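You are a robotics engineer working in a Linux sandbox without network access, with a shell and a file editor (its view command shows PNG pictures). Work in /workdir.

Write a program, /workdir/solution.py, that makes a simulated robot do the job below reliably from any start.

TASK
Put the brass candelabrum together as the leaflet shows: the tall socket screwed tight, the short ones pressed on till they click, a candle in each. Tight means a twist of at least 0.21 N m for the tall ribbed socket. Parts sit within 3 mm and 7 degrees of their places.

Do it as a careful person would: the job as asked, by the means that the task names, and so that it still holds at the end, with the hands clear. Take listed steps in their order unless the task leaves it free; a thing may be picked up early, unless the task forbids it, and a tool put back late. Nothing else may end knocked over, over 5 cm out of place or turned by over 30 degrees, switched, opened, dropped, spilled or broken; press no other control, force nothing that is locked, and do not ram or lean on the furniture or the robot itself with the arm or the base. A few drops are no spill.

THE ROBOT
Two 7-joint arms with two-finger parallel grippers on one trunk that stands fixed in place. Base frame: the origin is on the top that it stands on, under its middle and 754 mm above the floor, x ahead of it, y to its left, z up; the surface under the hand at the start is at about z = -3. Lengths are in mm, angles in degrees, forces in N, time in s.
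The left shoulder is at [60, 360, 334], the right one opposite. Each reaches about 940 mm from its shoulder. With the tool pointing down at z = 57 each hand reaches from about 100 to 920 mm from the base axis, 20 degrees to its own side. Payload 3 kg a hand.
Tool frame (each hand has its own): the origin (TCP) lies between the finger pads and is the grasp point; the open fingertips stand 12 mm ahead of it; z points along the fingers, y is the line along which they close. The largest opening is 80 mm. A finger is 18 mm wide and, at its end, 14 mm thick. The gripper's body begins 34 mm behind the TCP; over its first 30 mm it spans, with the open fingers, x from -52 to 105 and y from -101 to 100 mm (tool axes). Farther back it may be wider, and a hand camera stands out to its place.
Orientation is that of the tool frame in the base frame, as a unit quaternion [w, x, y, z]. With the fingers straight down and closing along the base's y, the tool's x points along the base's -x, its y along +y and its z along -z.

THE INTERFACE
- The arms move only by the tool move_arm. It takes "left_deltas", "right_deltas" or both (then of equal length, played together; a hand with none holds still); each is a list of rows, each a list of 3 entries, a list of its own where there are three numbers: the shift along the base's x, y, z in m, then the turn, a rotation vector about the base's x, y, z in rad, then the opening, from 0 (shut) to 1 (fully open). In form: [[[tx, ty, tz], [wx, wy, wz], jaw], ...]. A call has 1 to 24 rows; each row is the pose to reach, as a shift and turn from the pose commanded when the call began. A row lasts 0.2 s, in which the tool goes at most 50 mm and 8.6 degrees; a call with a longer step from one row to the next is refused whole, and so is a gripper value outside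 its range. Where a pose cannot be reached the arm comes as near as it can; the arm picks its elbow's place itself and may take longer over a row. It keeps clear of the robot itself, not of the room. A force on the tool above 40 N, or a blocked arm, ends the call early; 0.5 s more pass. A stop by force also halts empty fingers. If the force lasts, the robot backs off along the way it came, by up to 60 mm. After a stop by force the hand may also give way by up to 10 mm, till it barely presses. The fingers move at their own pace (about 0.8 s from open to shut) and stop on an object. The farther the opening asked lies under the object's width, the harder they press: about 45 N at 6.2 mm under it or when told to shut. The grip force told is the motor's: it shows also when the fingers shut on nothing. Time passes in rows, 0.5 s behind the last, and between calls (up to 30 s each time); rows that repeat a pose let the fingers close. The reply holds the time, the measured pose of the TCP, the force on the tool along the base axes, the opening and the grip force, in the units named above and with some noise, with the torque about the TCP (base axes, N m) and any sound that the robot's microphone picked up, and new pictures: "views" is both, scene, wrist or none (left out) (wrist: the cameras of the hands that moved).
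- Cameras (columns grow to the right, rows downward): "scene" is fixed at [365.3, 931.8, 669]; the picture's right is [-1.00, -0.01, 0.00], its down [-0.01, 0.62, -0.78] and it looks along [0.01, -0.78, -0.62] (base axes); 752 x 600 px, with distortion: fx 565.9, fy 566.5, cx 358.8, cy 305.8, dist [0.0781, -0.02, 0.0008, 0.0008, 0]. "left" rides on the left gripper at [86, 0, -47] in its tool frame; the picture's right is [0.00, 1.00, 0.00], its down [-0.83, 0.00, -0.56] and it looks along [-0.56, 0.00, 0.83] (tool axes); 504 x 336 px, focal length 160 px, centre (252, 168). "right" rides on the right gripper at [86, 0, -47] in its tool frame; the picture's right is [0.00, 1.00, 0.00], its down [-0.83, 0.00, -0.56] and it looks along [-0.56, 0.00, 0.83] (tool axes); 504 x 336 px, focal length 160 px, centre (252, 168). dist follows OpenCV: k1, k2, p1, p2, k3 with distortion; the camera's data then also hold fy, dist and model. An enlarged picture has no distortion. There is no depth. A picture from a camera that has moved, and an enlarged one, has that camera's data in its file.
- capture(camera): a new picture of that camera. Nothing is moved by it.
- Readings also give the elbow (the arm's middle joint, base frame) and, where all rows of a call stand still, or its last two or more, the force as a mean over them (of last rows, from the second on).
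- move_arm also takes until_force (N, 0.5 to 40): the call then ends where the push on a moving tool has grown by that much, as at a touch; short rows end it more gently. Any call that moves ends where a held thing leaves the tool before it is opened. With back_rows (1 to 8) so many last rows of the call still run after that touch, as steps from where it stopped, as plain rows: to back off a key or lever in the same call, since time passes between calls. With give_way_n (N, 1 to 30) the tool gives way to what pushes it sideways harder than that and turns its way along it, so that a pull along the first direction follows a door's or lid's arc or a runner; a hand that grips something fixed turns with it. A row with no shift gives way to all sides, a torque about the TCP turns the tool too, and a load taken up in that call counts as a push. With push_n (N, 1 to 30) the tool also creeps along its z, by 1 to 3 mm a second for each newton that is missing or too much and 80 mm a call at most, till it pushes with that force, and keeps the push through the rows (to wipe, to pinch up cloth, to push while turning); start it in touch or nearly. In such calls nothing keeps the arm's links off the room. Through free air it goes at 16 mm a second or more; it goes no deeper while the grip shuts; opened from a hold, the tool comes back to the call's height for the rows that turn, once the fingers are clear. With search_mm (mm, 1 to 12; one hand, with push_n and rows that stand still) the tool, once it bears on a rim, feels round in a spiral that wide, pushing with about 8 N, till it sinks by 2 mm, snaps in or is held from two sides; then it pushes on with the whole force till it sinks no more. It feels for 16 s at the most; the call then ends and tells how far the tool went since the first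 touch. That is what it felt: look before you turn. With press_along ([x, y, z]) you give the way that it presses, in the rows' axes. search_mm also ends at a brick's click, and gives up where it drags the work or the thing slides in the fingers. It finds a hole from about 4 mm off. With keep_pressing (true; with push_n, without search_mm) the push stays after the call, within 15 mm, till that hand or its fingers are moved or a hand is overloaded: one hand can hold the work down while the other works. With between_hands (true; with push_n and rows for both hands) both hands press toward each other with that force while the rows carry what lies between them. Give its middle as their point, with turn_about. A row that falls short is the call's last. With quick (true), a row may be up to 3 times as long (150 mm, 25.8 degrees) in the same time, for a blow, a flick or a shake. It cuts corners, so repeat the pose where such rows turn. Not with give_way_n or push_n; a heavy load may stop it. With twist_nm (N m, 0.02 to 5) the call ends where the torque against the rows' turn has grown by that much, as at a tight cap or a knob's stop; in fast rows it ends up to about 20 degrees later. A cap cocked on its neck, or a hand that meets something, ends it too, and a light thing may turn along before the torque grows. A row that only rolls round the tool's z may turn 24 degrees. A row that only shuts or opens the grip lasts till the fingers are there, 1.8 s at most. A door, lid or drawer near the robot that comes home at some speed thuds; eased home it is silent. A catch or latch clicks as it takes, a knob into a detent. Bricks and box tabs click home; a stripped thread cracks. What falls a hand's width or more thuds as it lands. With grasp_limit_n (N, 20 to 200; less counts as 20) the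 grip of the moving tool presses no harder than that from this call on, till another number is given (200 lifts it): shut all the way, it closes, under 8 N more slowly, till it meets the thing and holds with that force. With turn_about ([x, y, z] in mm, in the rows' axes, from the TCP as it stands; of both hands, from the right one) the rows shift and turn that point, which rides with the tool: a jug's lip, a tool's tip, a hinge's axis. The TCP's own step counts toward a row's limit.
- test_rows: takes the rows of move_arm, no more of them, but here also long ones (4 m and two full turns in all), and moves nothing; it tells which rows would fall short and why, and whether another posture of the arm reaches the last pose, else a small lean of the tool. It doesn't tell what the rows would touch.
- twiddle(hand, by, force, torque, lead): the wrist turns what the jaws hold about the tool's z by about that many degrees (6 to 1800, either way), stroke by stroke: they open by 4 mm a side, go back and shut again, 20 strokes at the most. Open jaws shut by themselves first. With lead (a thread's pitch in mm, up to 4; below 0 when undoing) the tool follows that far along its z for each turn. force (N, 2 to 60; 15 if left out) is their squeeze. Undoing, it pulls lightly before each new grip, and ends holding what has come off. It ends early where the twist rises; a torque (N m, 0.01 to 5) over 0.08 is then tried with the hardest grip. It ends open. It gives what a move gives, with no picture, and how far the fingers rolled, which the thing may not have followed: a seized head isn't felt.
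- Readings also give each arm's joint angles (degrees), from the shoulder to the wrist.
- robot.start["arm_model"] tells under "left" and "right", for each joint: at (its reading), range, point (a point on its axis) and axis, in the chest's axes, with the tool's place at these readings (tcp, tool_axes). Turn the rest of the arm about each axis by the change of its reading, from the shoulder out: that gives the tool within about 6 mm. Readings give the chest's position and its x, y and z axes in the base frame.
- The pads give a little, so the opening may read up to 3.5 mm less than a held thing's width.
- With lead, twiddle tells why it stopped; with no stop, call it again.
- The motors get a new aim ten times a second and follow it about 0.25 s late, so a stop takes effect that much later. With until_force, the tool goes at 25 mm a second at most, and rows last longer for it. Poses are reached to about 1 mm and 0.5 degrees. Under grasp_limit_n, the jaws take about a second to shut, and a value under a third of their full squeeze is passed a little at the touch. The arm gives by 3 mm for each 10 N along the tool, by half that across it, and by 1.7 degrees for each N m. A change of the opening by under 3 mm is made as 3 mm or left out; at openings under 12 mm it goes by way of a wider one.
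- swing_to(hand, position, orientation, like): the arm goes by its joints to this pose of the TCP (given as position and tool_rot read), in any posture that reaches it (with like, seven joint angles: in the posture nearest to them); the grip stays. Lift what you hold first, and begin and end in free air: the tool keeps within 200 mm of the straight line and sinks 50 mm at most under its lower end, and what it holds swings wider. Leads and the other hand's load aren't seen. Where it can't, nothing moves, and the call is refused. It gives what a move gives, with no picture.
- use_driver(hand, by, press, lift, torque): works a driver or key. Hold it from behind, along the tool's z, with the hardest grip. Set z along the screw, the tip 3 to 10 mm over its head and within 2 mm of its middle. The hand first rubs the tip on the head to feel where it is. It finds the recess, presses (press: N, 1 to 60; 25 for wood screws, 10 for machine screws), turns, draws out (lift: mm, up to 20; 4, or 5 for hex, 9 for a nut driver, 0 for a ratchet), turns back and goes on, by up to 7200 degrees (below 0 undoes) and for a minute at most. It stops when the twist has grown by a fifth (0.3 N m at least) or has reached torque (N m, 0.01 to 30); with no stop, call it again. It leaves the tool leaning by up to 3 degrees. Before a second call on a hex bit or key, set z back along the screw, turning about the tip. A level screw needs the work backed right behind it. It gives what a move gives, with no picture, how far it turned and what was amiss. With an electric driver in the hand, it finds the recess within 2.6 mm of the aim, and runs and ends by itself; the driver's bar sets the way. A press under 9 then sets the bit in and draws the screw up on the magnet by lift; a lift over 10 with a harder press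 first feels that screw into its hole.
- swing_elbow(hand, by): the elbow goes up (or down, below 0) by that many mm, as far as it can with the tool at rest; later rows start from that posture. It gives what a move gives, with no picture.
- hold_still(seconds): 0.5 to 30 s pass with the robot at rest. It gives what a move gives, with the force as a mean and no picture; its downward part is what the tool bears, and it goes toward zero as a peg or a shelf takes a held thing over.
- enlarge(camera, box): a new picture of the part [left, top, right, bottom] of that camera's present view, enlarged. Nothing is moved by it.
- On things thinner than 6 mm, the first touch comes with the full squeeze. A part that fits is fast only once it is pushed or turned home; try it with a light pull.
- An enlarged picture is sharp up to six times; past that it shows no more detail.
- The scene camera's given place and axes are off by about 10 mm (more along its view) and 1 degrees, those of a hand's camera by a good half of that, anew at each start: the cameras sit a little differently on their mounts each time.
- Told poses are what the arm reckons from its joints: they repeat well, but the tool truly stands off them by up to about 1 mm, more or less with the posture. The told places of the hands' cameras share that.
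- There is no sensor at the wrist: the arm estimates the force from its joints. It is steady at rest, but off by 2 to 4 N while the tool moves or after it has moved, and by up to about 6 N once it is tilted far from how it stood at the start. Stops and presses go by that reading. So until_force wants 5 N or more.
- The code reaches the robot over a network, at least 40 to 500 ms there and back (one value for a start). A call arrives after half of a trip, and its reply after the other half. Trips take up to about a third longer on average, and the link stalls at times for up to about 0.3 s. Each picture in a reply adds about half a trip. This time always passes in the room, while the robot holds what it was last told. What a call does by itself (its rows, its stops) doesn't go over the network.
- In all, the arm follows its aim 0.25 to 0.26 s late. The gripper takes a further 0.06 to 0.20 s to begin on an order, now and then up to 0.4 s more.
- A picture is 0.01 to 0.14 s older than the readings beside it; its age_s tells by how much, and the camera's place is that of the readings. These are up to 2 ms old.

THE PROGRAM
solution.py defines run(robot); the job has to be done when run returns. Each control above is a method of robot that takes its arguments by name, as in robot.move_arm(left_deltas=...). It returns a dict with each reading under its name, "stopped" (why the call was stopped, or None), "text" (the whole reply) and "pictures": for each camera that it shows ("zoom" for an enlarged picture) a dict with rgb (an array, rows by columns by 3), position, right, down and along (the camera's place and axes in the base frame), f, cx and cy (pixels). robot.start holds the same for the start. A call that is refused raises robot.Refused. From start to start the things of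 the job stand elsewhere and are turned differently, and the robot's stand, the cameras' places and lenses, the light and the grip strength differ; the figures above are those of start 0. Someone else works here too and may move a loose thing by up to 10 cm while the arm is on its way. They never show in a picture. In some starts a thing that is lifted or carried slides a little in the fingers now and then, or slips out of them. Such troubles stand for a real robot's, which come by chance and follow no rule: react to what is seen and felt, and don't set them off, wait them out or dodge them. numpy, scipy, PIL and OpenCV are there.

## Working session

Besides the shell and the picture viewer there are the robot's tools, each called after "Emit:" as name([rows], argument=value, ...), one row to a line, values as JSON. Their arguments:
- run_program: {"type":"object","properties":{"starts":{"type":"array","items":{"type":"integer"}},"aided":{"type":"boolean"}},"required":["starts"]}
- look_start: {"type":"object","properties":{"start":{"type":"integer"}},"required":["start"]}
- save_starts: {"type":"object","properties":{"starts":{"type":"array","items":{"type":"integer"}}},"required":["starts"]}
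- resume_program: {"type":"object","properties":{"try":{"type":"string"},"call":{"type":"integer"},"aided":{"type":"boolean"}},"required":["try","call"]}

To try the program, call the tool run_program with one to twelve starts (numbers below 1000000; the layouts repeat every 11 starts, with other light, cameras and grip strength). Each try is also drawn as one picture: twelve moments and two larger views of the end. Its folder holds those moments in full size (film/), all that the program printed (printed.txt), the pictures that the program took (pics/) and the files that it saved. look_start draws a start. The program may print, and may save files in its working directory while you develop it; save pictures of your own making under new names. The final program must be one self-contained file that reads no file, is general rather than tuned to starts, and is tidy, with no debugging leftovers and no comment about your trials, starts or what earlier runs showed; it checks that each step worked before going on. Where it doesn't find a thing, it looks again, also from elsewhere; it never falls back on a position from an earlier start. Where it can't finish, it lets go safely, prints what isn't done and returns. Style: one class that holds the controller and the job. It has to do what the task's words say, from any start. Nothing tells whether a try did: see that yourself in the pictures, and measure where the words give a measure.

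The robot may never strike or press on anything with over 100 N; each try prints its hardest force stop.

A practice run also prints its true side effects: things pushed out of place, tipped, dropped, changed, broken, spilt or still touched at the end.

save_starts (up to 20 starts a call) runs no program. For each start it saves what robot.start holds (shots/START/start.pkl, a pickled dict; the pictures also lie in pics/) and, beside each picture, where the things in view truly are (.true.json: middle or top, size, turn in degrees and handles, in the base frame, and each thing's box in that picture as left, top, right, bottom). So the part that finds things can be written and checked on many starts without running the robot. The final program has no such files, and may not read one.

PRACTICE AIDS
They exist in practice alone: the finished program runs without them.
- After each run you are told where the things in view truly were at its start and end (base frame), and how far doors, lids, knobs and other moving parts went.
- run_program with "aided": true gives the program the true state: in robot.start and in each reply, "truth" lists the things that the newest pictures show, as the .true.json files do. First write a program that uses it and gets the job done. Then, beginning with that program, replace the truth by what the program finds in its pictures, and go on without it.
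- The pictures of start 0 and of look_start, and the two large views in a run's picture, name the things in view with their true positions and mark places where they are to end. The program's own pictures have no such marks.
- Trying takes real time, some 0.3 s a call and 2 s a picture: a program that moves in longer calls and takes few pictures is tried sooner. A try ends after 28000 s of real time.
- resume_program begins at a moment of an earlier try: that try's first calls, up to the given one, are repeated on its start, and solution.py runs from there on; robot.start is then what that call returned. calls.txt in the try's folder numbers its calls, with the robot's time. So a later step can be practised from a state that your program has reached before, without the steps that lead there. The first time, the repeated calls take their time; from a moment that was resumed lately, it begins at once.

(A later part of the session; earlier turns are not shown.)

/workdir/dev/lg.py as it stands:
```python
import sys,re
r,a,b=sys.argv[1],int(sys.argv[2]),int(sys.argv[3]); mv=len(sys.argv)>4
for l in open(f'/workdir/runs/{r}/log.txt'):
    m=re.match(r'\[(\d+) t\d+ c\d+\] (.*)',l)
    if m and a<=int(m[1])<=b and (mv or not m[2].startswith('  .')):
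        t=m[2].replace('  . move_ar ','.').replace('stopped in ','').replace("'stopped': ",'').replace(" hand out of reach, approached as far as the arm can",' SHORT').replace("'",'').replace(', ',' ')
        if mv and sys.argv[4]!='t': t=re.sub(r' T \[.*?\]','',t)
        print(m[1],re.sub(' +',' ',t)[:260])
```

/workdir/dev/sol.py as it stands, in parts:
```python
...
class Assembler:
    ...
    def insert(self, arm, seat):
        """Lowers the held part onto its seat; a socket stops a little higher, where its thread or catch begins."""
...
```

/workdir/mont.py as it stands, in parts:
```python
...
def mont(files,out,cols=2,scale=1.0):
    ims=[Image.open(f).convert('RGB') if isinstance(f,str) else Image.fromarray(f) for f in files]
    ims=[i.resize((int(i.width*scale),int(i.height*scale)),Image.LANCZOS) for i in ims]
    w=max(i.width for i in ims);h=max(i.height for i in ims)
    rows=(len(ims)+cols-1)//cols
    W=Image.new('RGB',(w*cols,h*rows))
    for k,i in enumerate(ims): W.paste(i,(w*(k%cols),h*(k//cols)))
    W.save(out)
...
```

```bash
cd /workdir && python3 dev/lg.py 066_start68 0 2000 m | grep -A3 " drag \|TROUBLE" | cut -c1-200; python3 dev/lg.py 066_start68 0 2000 | grep plan | cut -c1-200; cd dev; python3 - <<'E'
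import sys,glob; sys.path.insert(0,'/workdir'); import mont, numpy as np, os
from PIL import Image
F=sorted(glob.glob('/workdir/runs/066_start68/pics/*zoom.png'),key=lambda f:int(os.path.basename(f).split('_')[0]))[-18:]
print(len(F)); mont.mont([np.array(Image.open(f).convert('RGB')) for f in F],'/workdir/v/a.png',4,.6)
E
```

```text
786 drag [ 200.86 -210.69 17.39] [-34.99 -0.95 0. ]
787 .l 13 {until_force: 5} [190.2 -222.3 50.2] F [0.0 0.6 7.8] o 0.0 32.9 [ 41 46 28 106 34 51 18] {row 7 (left hand): touch}
788 .l 23 {push_n: 13.4 press_along: [0 0 -1]} [155.0 -222.6 44.8] F [0.6 -1.9 4.0] o 0.0 32.4 [ 42 46 30 109 36 47 18] 
789 .l 3 [170.3 -219.2 58.3] F [-1.8 -2.3 3.2] o 0.0 32.1 [ 41 44 30 109 36 49 18] 
--
803 drag [ 254.13 -205.69 17.1 ] [ 1.22 -34.98 0. ]
804 .l 13 {until_force: 5} [245.6 -223.0 48.4] F [-1.5 -1.9 6.7] o 0.0 32.4 [ 43 39 29 124 13 4 -27] {row 8 (left hand): touch}
805 .l 23 {push_n: 12.5 press_along: [0 0 -1]} [246.9 -258.1 30.2] F [0.0 0.2 4.7] o 0.0 32.0 [ 48 44 25 115 12 6 -25] 
806 .l 3 [249.5 -249.9 48.1] F [-1.7 -2.0 1.2] o 0.0 32.2 [ 46 41 26 118 12 6 -25] 
--
821 drag [ 284.58 -145.03 17.49] [16.86 30.67 0. ]
822 .l 13 {until_force: 5} [277.3 -161.1 49.7] F [-2.6 -2.2 1.6] o 0.0 32.8 [ 72 36 9 121 -91 61 -18] {row 3 (left hand): touch}
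823 .l 23 {push_n: 8.2 press_along: [0 0 -1]} [292.9 -131.8 48.5] F [-5.8 -5.2 8.1] o 0.0 33.1 [ 71 34 7 125 -94 60 -15] 
824 .l 3 [276.9 -128.6 55.0] F [-2.6 -0.7 0.8] o 0.0 32.9 [ 71 32 8 127 -92 60 -16] 
--
839 drag [ 314.67 -248.64 17.11] [ -3.18 -34.85 0. ]
840 .l 13 {until_force: 5} [310.5 -267.1 47.8] F [-1.4 -2.6 4.6] o 0.0 32.5 [ 44 46 27 108 57 9 26] {row 12 (left hand): touch}
841 .l 23 {push_n: 12.4 press_along: [0 0 -1]} [307.3 -301.9 25.4] F [-2.2 1.4 9.3] o 0.0 32.5 [50 52 23 99 53 10 30] 
842 .l 3 [310.5 -289.9 39.6] F [-1.6 -2.7 2.4] o 0.0 33.0 [ 48 49 25 103 54 10 29] 
778 plan short socket left -0.8 [ 189.62 -223.05 55. ] z [-0.73 -0.15 -0.66] x [-0.66 0.38 0.64] lean 40 to [ 219.94 -207.56 18.88] [-0.97 -0.25 0. ]
796 plan short socket left -8.7 [ 241.05 -222.99 52.98] z [-0.16 -0.39 -0.91] x [-0.24 0.91 -0.34] lean -20 to [ 249.16 -185.17 18.61] [ 0.03 -1. 0. ]
813 plan short socket left -7.9 [ 276.08 -160.81 50.72] z [ 0.86 -0.04 -0.51] x [0.51 0.14 0.85] lean 58 to [ 297.23 -130.75 18.02] [-0.67 -0.75 0. ]
831 plan short socket left 0.4 [ 320.93 -236.72 55.17] z [ 0.57 -0.18 -0.8 ] x [ 0.24 -0.9 0.37] lean 22 to [ 304.53 -266.94 18.67] [ 0.31 0.95 -0. ]
831 plan short socket left 0.6 [ 320.93 -236.72 55.17] z [ 0.57 -0.18 -0.8 ] x [ 0.24 -0.9 0.37] lean 22 to [ 304.53 -266.94 18.67] [ 0.31 0.95 -0. ]
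831 plan short socket left 1.0 [ 320.93 -236.72 55.17] z [ 0.57 -0.18 -0.8 ] x [ 0.24 -0.9 0.37] lean 22 to [ 304.53 -266.94 18.67] [ 0.31 0.95 -0. ]
831 plan short socket left 1.5 [ 306.85 -265.73 55.17] z [-0.18 -0.57 -0.8 ] x [-0.9 -0.24 0.37] lean 22 to [ 304.53 -266.94 18.67] [ 0.31 0.95 -0. ]
849 plan short socket left -9.1 [ 179.09 -218.82 51. ] z [-0.54 -0.26 -0.8 ] x [-0.83 0. 0.56] lean 34 to [ 185.84 -206.59 16.32] [-0.97 -0.23 0. ]
17
```

View /workdir/v/a.png

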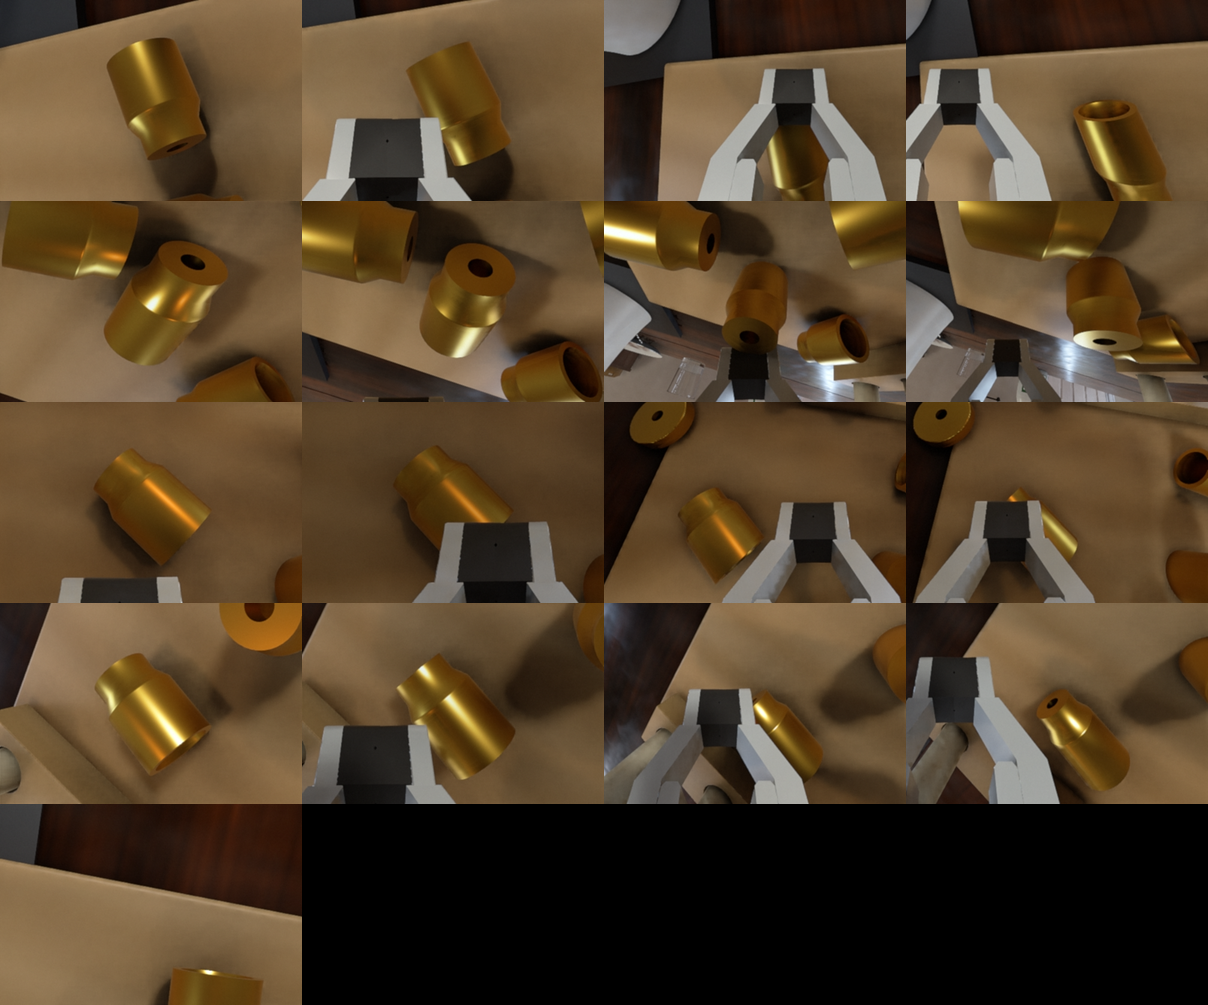

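```bash
cd /workdir && ls && wc -l src/*.py && cat build.py && grep -n "cant" src/*.py | head -30
```

```text
build.py
dev
mont.py
pics
runs
shots
solution.py
src
src_v17
src_v27
src_v39
src_v52
src_v55
src_v59
src_v61
start0
v
    98 src/a_head.py
   176 src/b_shapes.py
   213 src/c_vision.py
    87 src/d_arms.py
    92 src/e_job.py
   234 src/f_control.py
    51 src/g_seeing.py
    50 src/h_survey.py
   165 src/i_search.py
   305 src/j_hands.py
   342 src/k_job.py
  1813 total
import glob,sys,re
s=''.join(open(f).read() for f in sorted(glob.glob('/workdir/src/[a-y]_*.py'))).rstrip()+'\n'
open('/workdir/dev/sol.py','w').write(s+'\n\ndef log(*a): print(*a)\ndef show(*a,**k): pass\nsave=show\n')
if sys.argv[1:]:
    for extra in sys.argv[1:]: s+='\n\n'+open(extra).read()
else: s=re.sub(r'.*#D\n','',s)
open('/workdir/solution.py','w').write(s)
src/j_hands.py:145:    def touches(self, item, points, tilts, steps, onward=(0,), cants=(0,)):
src/j_hands.py:148:        The hand may tilt, and cant to the side, by the given angles; onward is what each step adds to the cost.
src/j_hands.py:150:        options = list(product(points, range(0, 360, 15), tilts, cants))
src/j_hands.py:151:        tools = np.array([pointing(point, yaw, tilt) @ turn(X, cant) @ frame(np.sign((tilt, -cant, -1)) * (9, 14, 12))
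src/j_hands.py:152:                          for point, yaw, tilt, cant in options])
src/j_hands.py:155:            cost = ease(tools) + 3 * arm.resting + [abs(cant) / 2 for *_, cant in options]
```

```bash
cd /workdir && cat src/a_head.py src/b_shapes.py src/c_vision.py
```

```text
"""Puts the brass candelabrum together with two arms and their hand cameras.

Lengths are in mm, angles in degrees, forces in N; poses are 4 x 4 matrices in the base frame.
"""
from contextlib import suppress
from functools import lru_cache, partial
from itertools import chain, islice, product, takewhile
from types import SimpleNamespace as Record

import cv2
import numpy as np
from scipy import ndimage
from scipy.spatial.transform import Rotation

cv2.setNumThreads(1)

# ---------------------------------------------------------------------------------- geometry

X, Y, Z = np.eye(3)


def unit(v):
    return v / np.maximum(np.linalg.norm(v, axis=-1, keepdims=True), 1e-9)


def frame(place=(0, 0, 0), axes=np.eye(3)):
    pose = np.eye(4)
    pose[:3, :3], pose[:3, 3] = axes, place
    return pose


def turn(axis, angle):
    return frame(axes=Rotation.from_rotvec(np.radians(angle) * axis).as_matrix())


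def inverse(pose):
    return np.linalg.inv(pose)


def carry(pose, points):
    return points @ pose[:3, :3].T + pose[:3, 3]


def pointing(place, yaw, tilt):
    """A tool pose with the fingers down, turned by yaw and tilted so that its camera rises."""
    return frame(place) @ turn(Z, yaw) @ turn(Y, 180 + tilt)


def shifted(pose, by):
    return frame(by) @ pose


def nudged(pose, twist):
    """The pose after a shift and a turn (rotation vector) about its own origin, in base axes."""
    return frame(pose[:3, 3] + twist[:3], Rotation.from_rotvec(twist[3:]).as_matrix() @ pose[:3, :3])


def twist_between(a, b):
    rotation = Rotation.from_matrix(b[..., :3, :3] @ np.swapaxes(a[..., :3, :3], -1, -2))
    return np.concatenate([b[..., :3, 3] - a[..., :3, 3], rotation.as_rotvec()], -1)


def apart(a, b):
    return np.linalg.norm(a[:3, 3] - b[:3, 3])


def line(a, b, step, angle=4):
    """Poses from a (left out) straight to b, in steps no longer and turns no wider than given."""
    twist = twist_between(a, b)
    count = int(max(np.linalg.norm(twist[:3]) / step, np.degrees(np.linalg.norm(twist[3:])) / angle)) + 1
    return [nudged(a, twist * (i + 1) / count) for i in range(count)]


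def angle_between(a, b):
    return np.degrees(np.arccos(np.clip(np.sum(unit(a) * unit(b), -1), -1, 1)))


def heading(v):
    return np.degrees(np.arctan2(v[1], v[0]))


def cheapest(costs, count=None):
    """The indices of the finite costs, the lowest first, and no more of them than count."""
    return np.argsort(costs)[:np.isfinite(costs).sum()][:count]


def spaced(a, b, step):
    """Points from a to b, each in the middle of a piece at most step long."""
    count = max(1, int(np.ceil(np.linalg.norm(np.subtract(b, a)) / step)))
    return a + np.outer((np.arange(count) + 0.5) / count, np.subtract(b, a))


def lattice(reach, step):
    """Offsets in steps that fill a box reaching so far either way along x, y and z."""
    ranges = (np.arange(-int(r / step), int(r / step) + 1) * float(step) for r in reach)
    return np.stack(np.meshgrid(*ranges, indexing="ij"), -1).reshape(-1, 3)


# ------------------------------------------------------------------------------------ shapes
# A thing's own frame stands in the middle of its underside, with z up.


def box(low, high, pose=np.eye(4)):
    low, high = np.array(low, float), np.array(high, float)
    return pose @ frame((low + high) / 2), np.abs(high - low) / 2


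def shape(*profiles, at=None, boxes=(), rods=(), lines=()):
    """Turned bodies (radius, height pairs, standing at x = at), boxes, round rods and drawn lines."""
    lathes = [(x * X, tuple(profile)) for x, profile in zip(at or [0] * len(profiles), profiles)]
    extremes = [o + (s * r, s * r, z) for o, profile in lathes for r, z in profile for s in (-1, 1)]
    extremes += [carry(pose, half * s) for pose, half in boxes for s in product((-1, 1), repeat=3)]
    extremes += [end + s * radius for *ends, radius in rods for end in ends for s in (-1, 1)]
    extremes += [end for ends in lines for end in ends]
    low, high = np.min(extremes, 0), np.max(extremes, 0)
    return Record(lathes=lathes, boxes=boxes, rods=rods, lines=np.array(lines), middle=(low + high) / 2,
                  half=(high - low) / 2, height=high[2], radius=high[1])


TUBE = np.array([(16, 0, 8), (27, 0, 8.5), (41, 0, 21), (48, 0, 23.3), (55, 0, 21), (70, 0, 9), (88, 0, 9)])
SQUARE_HOLE = np.array([(5.3, 5.3, 16), (-5.3, 5.3, 16), (-5.3, -5.3, 16), (5.3, -5.3, 16)])
BOSS = [(0, 2), (11.9, 2), (11.9, 16), (3.9, 16), (3.9, 27), (2.85, 29.5), (0, 29.5)]
NECK = [(0, 13), (4.25, 13), (4.25, 0), (12, 0), (12, 8), (15, 14)]
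CANDLE = [(0, 0), (10.35, 0), (10.35, 88), (3, 100), (0, 100)]
RACK_HOLES = (-104, -52, 0, 52, 104)
SHAPES = {
    "foot": shape([(0, 0), (74.6, 0), (74.6, 9.7), (63, 14), (31, 20), (21.8, 30), (0, 30)],
                  [(0, 149), (4.9, 149), (3.9, 158), (3.9, 173.3), (3, 175), (0, 175)],
                  boxes=[box((-5, -5, 30), (5, 5, 150))]),
    "column": shape([(7.6, 0), (18.8, 0), (18.8, 5), (12.8, 9), (17.4, 23), (17.4, 35), (10.9, 60.5), (16, 65),
                     (16, 70), (7.6, 70), (7.6, 0)]),
    "arm": shape([(5.3, 0), (16, 0), (16, 16), (5.3, 16)], BOSS, BOSS, at=(0, -100, 100),
                 rods=[(a * (s, 1, 1), b * (s, 1, 1), 4.5) for a, b in zip(TUBE, TUBE[1:]) for s in (-1, 1)],
                 lines=list(zip(SQUARE_HOLE, np.roll(SQUARE_HOLE, 1, 0)))),
    "ball": shape([(7.6, 0), (13, 0), (18.4, 7.4), (18.4, 22.6), (13, 30), (7.6, 30), (7.6, 0)]),
    "pan": shape([(4.45, 0), (22, 0), (22, 9), (20, 9), (20, 3), (4.45, 3), (4.45, 0)]),
    "tall socket": shape(NECK + [(16.6, 14), (16.6, 30), (15, 30), (15, 56), (12.1, 56), (11, 52), (11, 32), (0, 32)]),
    "short socket": shape(NECK + [(15, 40), (12.1, 40), (11, 36), (11, 16), (0, 16)]),
    "candle": shape(CANDLE),
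    "tray": shape(boxes=[box((-134.6, -134.6, 0), (134.6, 134.6, 10))]),
    "rack": shape(boxes=[box((-130, -20, 0), (130, 20, 23))]),
    "full rack": shape(*[CANDLE] * 5, at=RACK_HOLES, boxes=[box((-130, -20, 20), (130, 20, 23))]),
    "leaflet": shape(boxes=[box((0, -210, 0), (2, 210, 297), frame(5 * Z) @ turn(Y, 30))]),
    "leaflet room": shape(boxes=[box((-5, -215, 0), (150, 215, 312), turn(Y, 29))]),
    "table": shape(boxes=[box((-500, -1200, -60), (1300, 1200, 0))]),
    "clutter": shape(boxes=[box((-600, -300, 0), (600, 300, 310))]),
    "arm base": shape([(0, 0), (78, 0), (78, 45), (64, 140), (64, 334), (0, 334)],
                      boxes=[box((-155, -97, 0), (15, 97, 25)), box((-155, -82, 0), (0, 82, 60))]),
    "arm guard": shape([(0, 0), (96, 0), (96, 334), (0, 334)]),
    "post": shape([(0, 0), (57, 0), (57, 50), (46, 85), (0, 85)], boxes=[box((-135, -34, 78), (77, 34, 111))],
                  rods=[(107 * Z, 900 * Z - 200 * X, 25)]),
    "finger": shape(boxes=[box((-9.5, 0, -5.5), (9.5, 15, 12)), box((-10.5, 11, -36), (10.5, 27, -20)),
                           box((-10, 3, -32), (10, 12, -7), turn(X, 30)), box((-16, -45, -90), (16, 100, -33))]),
    "finger edges": shape(lines=[((8.8, 0.5, -5.5), (8.8, 8.5, -5.5)), ((-8.8, 0.5, -5.4), (-8.8, 7.5, -5.4)),
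                                 ((8.8, 9.1, -5.5), (8.8, 9.4, 7.5)), ((8.7, 14.2, -5.5), (8.7, 14.2, 7.5)),
                                 ((8, 8.1, -5.5), (-8.8, 8.1, -5.5)), ((8.7, 15.6, -5.6), (9.3, 25.4, -22)),
                                 ((8.7, 8.3, -5.7), (9.3, 17.5, -22.2))]),
}


@lru_cache(None)
def distance_table(profile):
    """Signed distances to a profile, in cells of 0.25 mm that reach 40 mm beyond it."""
    points = np.array(profile, float)
    solid = np.zeros((int(points[:, 1].max() + 80) * 4, int(points[:, 0].max() + 40) * 4), np.uint8)
    cv2.fillPoly(solid, [np.round((points + (0, 40)) * 4).astype(np.int32)], 1)
    outside, inside = (cv2.distanceTransform(m, cv2.DIST_L2, cv2.DIST_MASK_PRECISE) for m in (1 - solid, solid))
    return (outside - np.maximum(inside - 1, 0)) / 4


def rod_distance(points, a, b):
    along = np.clip((points - a) @ (b - a) / max((b - a) @ (b - a), 1e-9), 0, 1)
    return np.linalg.norm(points - a - along[..., None] * (b - a), axis=-1)


def distance(form, points):
    """Signed distance from points (in its own frame) to a shape."""
    nearest = np.full(points.shape[:-1], np.inf)
    for origin, profile in form.lathes:
        table, p = distance_table(profile), points - origin
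        out, up = np.hypot(p[..., 0], p[..., 1]) * 4, (p[..., 2] + 40) * 4
        column, row = np.minimum(out, table.shape[1] - 1), np.clip(up, 0, table.shape[0] - 1)
        beyond = np.hypot(out - column, up - row) / 5
        nearest = np.minimum(nearest, table[(row + 0.5).astype(int), (column + 0.5).astype(int)] + beyond)
    for pose, half in form.boxes:
        out = np.abs((points - pose[:3, 3]) @ pose[:3, :3]) - half
        nearest = np.minimum(nearest, np.linalg.norm(np.maximum(out, 0), axis=-1) + np.minimum(out.max(-1), 0))
    for a, b, radius in form.rods:
        nearest = np.minimum(nearest, rod_distance(points, a, b) - radius)
    return nearest


def lathe_edges(profile, eye, step):
    """Rims and outlines that a turned body may show to an eye, as runs of (points, tangents)."""
    corners = np.array(profile, float)
    along = unit(np.diff(corners, axis=0))
    normals = along[:, ::-1] * (1, -1)
    away, bearing = max(np.hypot(eye[0], eye[1]), 1e-6), np.arctan2(eye[1], eye[0])
    for i, ((r, z), normal) in enumerate(zip(corners, normals)):
        if i or profile[0] == profile[-1]:
            angles = np.linspace(-np.pi, np.pi, max(10, int(2 * np.pi * r / step)), endpoint=False)
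            before, after = (n[0] * (away * np.cos(angles) - r) + n[1] * (eye[2] - z) > 0
                             for n in (normals[i - 1], normal))
            sharp, convex = normals[i - 1] @ normal < 0.77, along[i - 1] @ normal > 0
            if convex:
                angles = angles[before | after if sharp else before ^ after] + bearing
                c, s = np.cos(angles), np.sin(angles)
                yield np.c_[r * c, r * s, z + 0 * c], np.c_[-s, c, 0 * c]
        if normal[0] > 0.05:
            cosine = (r - normal[1] * (eye[2] - z) / normal[0]) / away
            for side in (-1, 1) if abs(cosine) < 1 else ():
                angle = bearing + side * np.arccos(cosine)
                plane = np.array([(np.cos(angle), np.sin(angle), 0), Z])
                yield straight_edge(corners[i] @ plane, corners[i + 1] @ plane, step)


def straight_edge(a, b, step):
    points = spaced(a, b, step)
    return points, np.tile(unit(np.subtract(b, a)), (len(points), 1))


def edges(form, eye, step):
    """Points and tangents of all edges of a shape for an eye, hidden or not, in the shape's frame."""
    runs = [(p + origin, t) for origin, profile in form.lathes for p, t in lathe_edges(profile, eye - origin, step)]
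    runs += [straight_edge(a, b, step) for a, b in form.lines]
    for a, b, radius in form.rods:
        aside = radius * unit(np.cross(b - a, eye - a))
        runs += [straight_edge(a + s * aside, b + s * aside, step) for s in (-1, 1)]
    for (pose, half), axis, signs in product(form.boxes, range(3), product((-1, 1), repeat=2)):
        ends = [carry(pose, half * np.roll((s, *signs), axis)) for s in (-1, 1)]
        if np.max((eye - ends[0]) @ pose[:3, :3] * np.roll((0, *signs), axis)) > 0:
            runs.append(straight_edge(*ends, step))
    return tuple(np.concatenate(part) for part in zip(*runs))


def thing(kind, pose):
    return Record(key=object(), kind=kind, form=SHAPES[kind], pose=pose)


def middle(item):
    return carry(item.pose, item.form.middle)


def room(points, things, enough=100.0):
    """Distance from each point to the nearest of the things, or enough where it is more."""
    flat = points.reshape(-1, 3)
    limit = np.broadcast_to(enough, points.shape[:-1]).ravel()
    nearest = limit.astype(float)
    for item in things:
        centre, extent = middle(item), np.abs(item.pose[:3, :3]) @ item.form.half
        near = np.flatnonzero(np.abs(flat[:, 1] - centre[1]) < extent[1] + limit)
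        near = near[(np.abs(flat[near] - centre) - extent).max(1) < limit[near]]
        if len(near):
            nearest[near] = np.minimum(nearest[near], distance(item.form, carry(inverse(item.pose), flat[near])))
    return nearest.reshape(points.shape[:-1])


def hidden(points, eye, things):
    """Which of the points have one of the things between them and the eye."""
    covered = np.zeros(len(points), bool)
    rays, lengths = unit(eye - points), np.linalg.norm(eye - points, axis=1)
    for item in things:
        start = (points - item.pose[:3, 3]) @ item.pose[:3, :3]
        way = rays @ item.pose[:3, :3] + 1e-9
        low, high = ((item.form.middle + s * item.form.half - start) / way for s in (-1, 1))
        near = np.maximum(np.minimum(low, high).max(1), 1.0)
        far = np.minimum(np.maximum(low, high).min(1), lengths)
        test = np.flatnonzero((far > near) & ~covered)
        if len(test):
            steps = np.linspace(near[test], far[test], 28, axis=1)
            covered[test] = distance(item.form, start[test, None] + steps[..., None] * way[test, None]).min(1) < -0.3
    return covered


# ------------------------------------------------------------------------------------ vision
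# A view is a picture with its camera's pose, its lens and the hand that stands in its way.

OPPONENT = np.array([(0.35, 0, 1), (0.45, 0.8, -1), (0.2, -0.8, 0)], np.float32)
SAMPLES = np.linspace(-1, 1, 33)
NARROWING = np.linspace(0.3, 0, 7)


def project(view, points):
    """Column and row of each point, and whether it falls into the picture."""
    local = (points - view.pose[:3, 3]) @ view.pose[:3, :3]
    scale = view.f / np.maximum(local[..., 2], 1.0)
    u, v = view.cx - 0.5 + local[..., 0] * scale, view.cy - 0.5 + local[..., 1] * scale
    rows, columns = view.rgb.shape[:2]
    return u, v, (local[..., 2] > 20) & (u > 1) & (u < columns - 2) & (v > 1) & (v < rows - 2)


def colours(view, points):
    u, v, _ = project(view, points)
    maps = (m.reshape(len(m), -1).astype(np.float32) for m in (u, v))
    found = cv2.remap(view.rgb, *maps, cv2.INTER_LINEAR, borderMode=cv2.BORDER_REPLICATE)
    return found.reshape(points.shape).astype(np.float32)


def visible_edges(item, view, others, step, within=None):
    """Points, tangents and normals of the edges that a view shows of a thing, within (centre, radius)."""
    eye = view.pose[:3, 3]
    points, tangents = edges(item.form, carry(inverse(item.pose), eye), step)
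    points, tangents = carry(item.pose, points), tangents @ item.pose[:3, :3].T
    keep = project(view, points)[2]
    if within is not None:
        keep &= np.linalg.norm(points - within[0], axis=1) < within[1]
    keep[keep] = ~hidden(points[keep], eye, [item] + [o for o in list(others) + view.blinds if o is not item])
    return points[keep], tangents[keep], unit(np.cross(points[keep] - eye, tangents[keep]))


def exposure(item, views, others):
    """The share of a thing's edges that the others don't hide."""
    shown, whole = (sum(len(visible_edges(item, view, some, 3)[0]) for view in views) for some in (others, ()))
    return shown / max(whole, 1)


def edge_field(view, shrink):
    """The steps in a shrunk picture as complex numbers: their strength and twice their direction."""
    if shrink not in view.fields:
        small = cv2.resize(view.rgb, None, fx=1 / shrink, fy=1 / shrink, interpolation=cv2.INTER_AREA) @ OPPONENT
        squared = ((cv2.Scharr(small, -1, 1, 0) + 1j * cv2.Scharr(small, -1, 0, 1)) ** 2).sum(2) / 256
        faint = (0.06 * (small[..., 0] + 15)) ** 2 + 9 * np.percentile(np.abs(squared), 20)
        view.fields[shrink] = np.pad(squared / (np.abs(squared) + faint), (0, 1)).astype(np.complex64)
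    return view.fields[shrink]


def match(group, views, others, offsets, grain):
    """For each offset of a group of things, how well its edges run along steps about grain mm wide."""
    total, count = np.zeros(len(offsets)), 10
    for item, view in product(group, views):
        step = max(2 * grain, np.linalg.norm(item.form.half) / 20)
        points, _, normals = visible_edges(item, view, others, step)
        if len(points):
            shrink = max(1, round(grain * view.f / np.mean((points - view.pose[:3, 3]) @ view.pose[:3, 2])))
            across = np.exp(-2j * np.arctan2(normals @ view.pose[:3, 1], normals @ view.pose[:3, 0]))
            for some in np.array_split(np.arange(len(offsets)), 1 + len(offsets) * len(points) // 100000):
                u, v, inside = project(view, points + offsets[some, None])
                rows, columns = ((w * inside / shrink).astype(int) for w in (v + 0.5, u + 0.5))
                total[some] += (edge_field(view, shrink)[rows, columns] * inside @ across).real
            count += len(points)
    return total / count


def best_matches(guesses, views, others, offsets, grain):
    """The guessed things, each at its best offset, from the best match down."""
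    for item in guesses:
        scores = match([item], views, others, offsets, grain)
        item.pose, item.score = shifted(item.pose, offsets[scores.argmax()]), scores.max()
    return sorted(guesses, key=lambda item: -item.score)


def scan_edges(item, view, others, reach, within=None):
    """Looks across each visible edge of a thing for steps in the picture, up to reach mm either way.

    Gives the edge points, their normals and pixel sizes, and the offsets and strengths of the steps.
    """
    eye = view.pose[:3, 3]
    focus, size = within or (middle(item), np.linalg.norm(item.form.half))
    step = max(3.5 * np.linalg.norm(focus - eye) / view.f, min(size / 22, 2.5))
    points, tangents, normals = visible_edges(item, view, others, step, within)
    if len(points) < 6:
        return None
    pixel = (points - eye) @ view.pose[:3, 2] / view.f
    offsets = np.maximum(1.15 * reach, 9 * pixel)[:, None] * SAMPLES
    across = points[:, None] + offsets[..., None] * normals[:, None]
    slide = (1.5 * pixel[:, None] * tangents)[:, None]
    shades = sum(colours(view, across + k * slide) for k in (-1, 0, 1)) @ OPPONENT / 3
    change = np.linalg.norm(shades[:, 4:] + shades[:, 3:-1] - shades[:, 1:-3] - shades[:, :-4], axis=2) / 2
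    faint = np.hypot(0.04 * (shades[..., 0].mean(1, keepdims=True) + 15), 3 * np.percentile(change, 20))
    left, here, right = change[:, :-2], change[:, 1:-1], change[:, 2:]
    strength = np.where((here >= left) & (here > right), here ** 3 / (here ** 3 + faint ** 3), 0)
    fraction = np.clip((right - left) / np.maximum(2 * (2 * here - left - right), 1e-6), -0.5, 0.5)
    places = offsets[:, 3:-3] + fraction * (offsets[:, 1:2] - offsets[:, :1])
    best = np.argsort(-strength, axis=1)[:, :4]
    return Record(points=points, normals=normals, pixel=pixel, places=np.take_along_axis(places, best, 1),
                  strength=np.take_along_axis(strength, best, 1))


def joined(scans):
    return Record(**{key: np.concatenate([vars(scan)[key] for scan in scans]) for key in vars(scans[0])})


def slopes(scan, origin):
    """How far each edge point moves along its normal for a twist about origin."""
    return np.c_[scan.normals, np.cross(scan.points - origin, scan.normals)]


def support(scan, moved=0.0, width=None):
    """For each edge point, how well a step in the picture bears it out (0 to 1)."""
    width = np.hypot(0.8 * scan.pixel, 0.25)[:, None] if width is None else width
    miss = (scan.places - np.asarray(moved)[..., None]) / width
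    return (scan.strength * np.exp(-miss ** 2 / 2)).max(-1)


def settle(scan, jacobian, spread, change, drift, widths):
    """The change of the unknowns that lays the edges on the steps; drift + change is held within spread."""
    for width in widths:
        blur = np.hypot(np.hypot(0.7 * scan.pixel, 0.15), width)[:, None]
        miss = scan.places - (jacobian @ change)[:, None]
        weights = scan.strength * np.exp(-(miss / blur) ** 2 / 2)
        weights /= (weights.sum(1, keepdims=True) + 0.15) * 4 * blur ** 2
        scaled = jacobian * spread
        normal = (scaled.T * weights.sum(1)) @ scaled + np.eye(len(spread))
        change = spread * np.linalg.solve(normal, scaled.T @ (weights * scan.places).sum(1) - drift / spread)
    return change


def fit(group, views, others=(), reach=(3.0, 1.0), shift=(5, 5, 5), tilt=(0, 0, 0), within=None):
    """Moves a group of things as one, so that its edges lie on those in the views.

    shift (mm) and tilt (degrees) are how far off it may be along and about the base axes.
    Returns the share of its edges that the pictures bear out.
    """
    spread = np.maximum(np.r_[shift, np.radians(tilt)], 1e-6)
    drift, score = np.zeros(6), 0.0
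    for far in reach:
        scans = [scan_edges(item, view, list(others) + list(group), far, within) for item in group for view in views]
        scans = [scan for scan in scans if scan]
        if not scans:
            return 0.0
        scan, origin = joined(scans), middle(group[0]) if within is None else within[0]
        jacobian, change = slopes(scan, origin), np.zeros(6)
        if far == reach[0] and len(reach) > 1:
            grid = lattice(np.minimum(0.75 * far, 2 * spread[:3]), far / 4)
            some = Record(**{key: value[::1 + len(jacobian) // 250] for key, value in vars(scan).items()})
            change[:3] = grid[np.argmax(support(some, grid @ some.normals.T, far / 6).mean(1)
                                        - 0.01 * np.sum((grid / spread[:3]) ** 2, axis=1))]
        change = settle(scan, jacobian, spread, change, drift, far * NARROWING)
        motion = nudged(frame(origin), change) @ frame(-origin)
        for item in group:
            item.pose = motion @ item.pose
        drift += change
        score = support(scan, jacobian @ change).mean()
    return score


def align(wide, near, things, reach):
    """Adjusts the cameras' mounts, the wide views and the standing things till all edges lie on the pictures'.

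    near holds one view for each hand, which shows the edges of its fingers.
    """
    names = [view.arm.name for view in near]
    spread = [(4, 4, 4, 1, 1, 1)] * len(near) + [(0.3, 0.3, 0.3, 0.06, 0.06, 0.06)] * len(wide)
    spread = np.ravel(np.array(spread + [(8, 8, 5, 0.1, 0.1, 3)] * len(things)) * np.repeat((1, np.pi / 180), 3))
    drift = np.zeros_like(spread)
    for far in reach:
        scans, rows = [], []
        for v, view in enumerate(near + wide):
            for t, item in enumerate(view.marks if v < len(near) else things, len(near + wide)):
                scan = scan_edges(item, view, things, far / 4 if v < len(near) else far)
                if scan:
                    row = np.zeros((len(scan.points), len(spread) // 6, 6))
                    camera = -(slopes(scan, view.pose[:3, 3]).reshape(-1, 2, 3) @ view.pose[:3, :3]).reshape(-1, 6)
                    row[:, names.index(view.arm.name)] = camera
                    if v >= len(near):
                        row[:, v], row[:, t] = camera, slopes(scan, item.pose[:3, 3])
                    scans.append(scan)
                    rows.append(row.reshape(len(row), -1))
        change = settle(joined(scans), np.vstack(rows), spread, 0 * drift, drift, far * NARROWING)
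        drift += change
        twists = change.reshape(-1, 6)
        for view, twist in zip(near, twists):
            view.arm.mount = view.arm.mount @ nudged(np.eye(4), twist)
            view.pose = view.told @ view.arm.mount
        for view, twist in zip(wide, twists[len(near):]):
            view.pose = view.pose @ nudged(np.eye(4), twist + twists[names.index(view.arm.name)])
        for item, twist in zip(things, twists[len(near + wide):]):
            item.pose = nudged(item.pose, twist)


def blobs(views, grid, screens, white):
    """Places on a grid (3 mm cells) where the views agree on a small brass or white patch, the plainest first."""
    total, count = np.zeros((2, *grid.shape[:2]))
    for view in views:
        seen = project(view, grid)[2]
        seen[seen] = ~hidden(grid[seen], view.pose[:3, 3], screens + view.blinds)
        red, green, blue = np.moveaxis(colours(view, grid), 2, 0)
        brass = (green - blue) / (green + blue + 25) - np.maximum((red - green) / (red + green + 10) - 0.25, 0)
        total += seen * (1.5 * blue / (blue + 120) if white else brass)
        count += seen
    tint = ndimage.gaussian_filter(total / np.maximum(count, 1), 2.5)
    tint /= np.maximum(ndimage.gaussian_filter(np.minimum(count, 1), 2.5), 0.7)
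    tint -= ndimage.grey_opening(tint, 21)
    peaks = np.argwhere((tint == ndimage.maximum_filter(tint, 7)) & (tint > 0.04))
    return sorted(((tint[i, j], grid[i, j]) for i, j in peaks), key=lambda peak: -peak[0])
```

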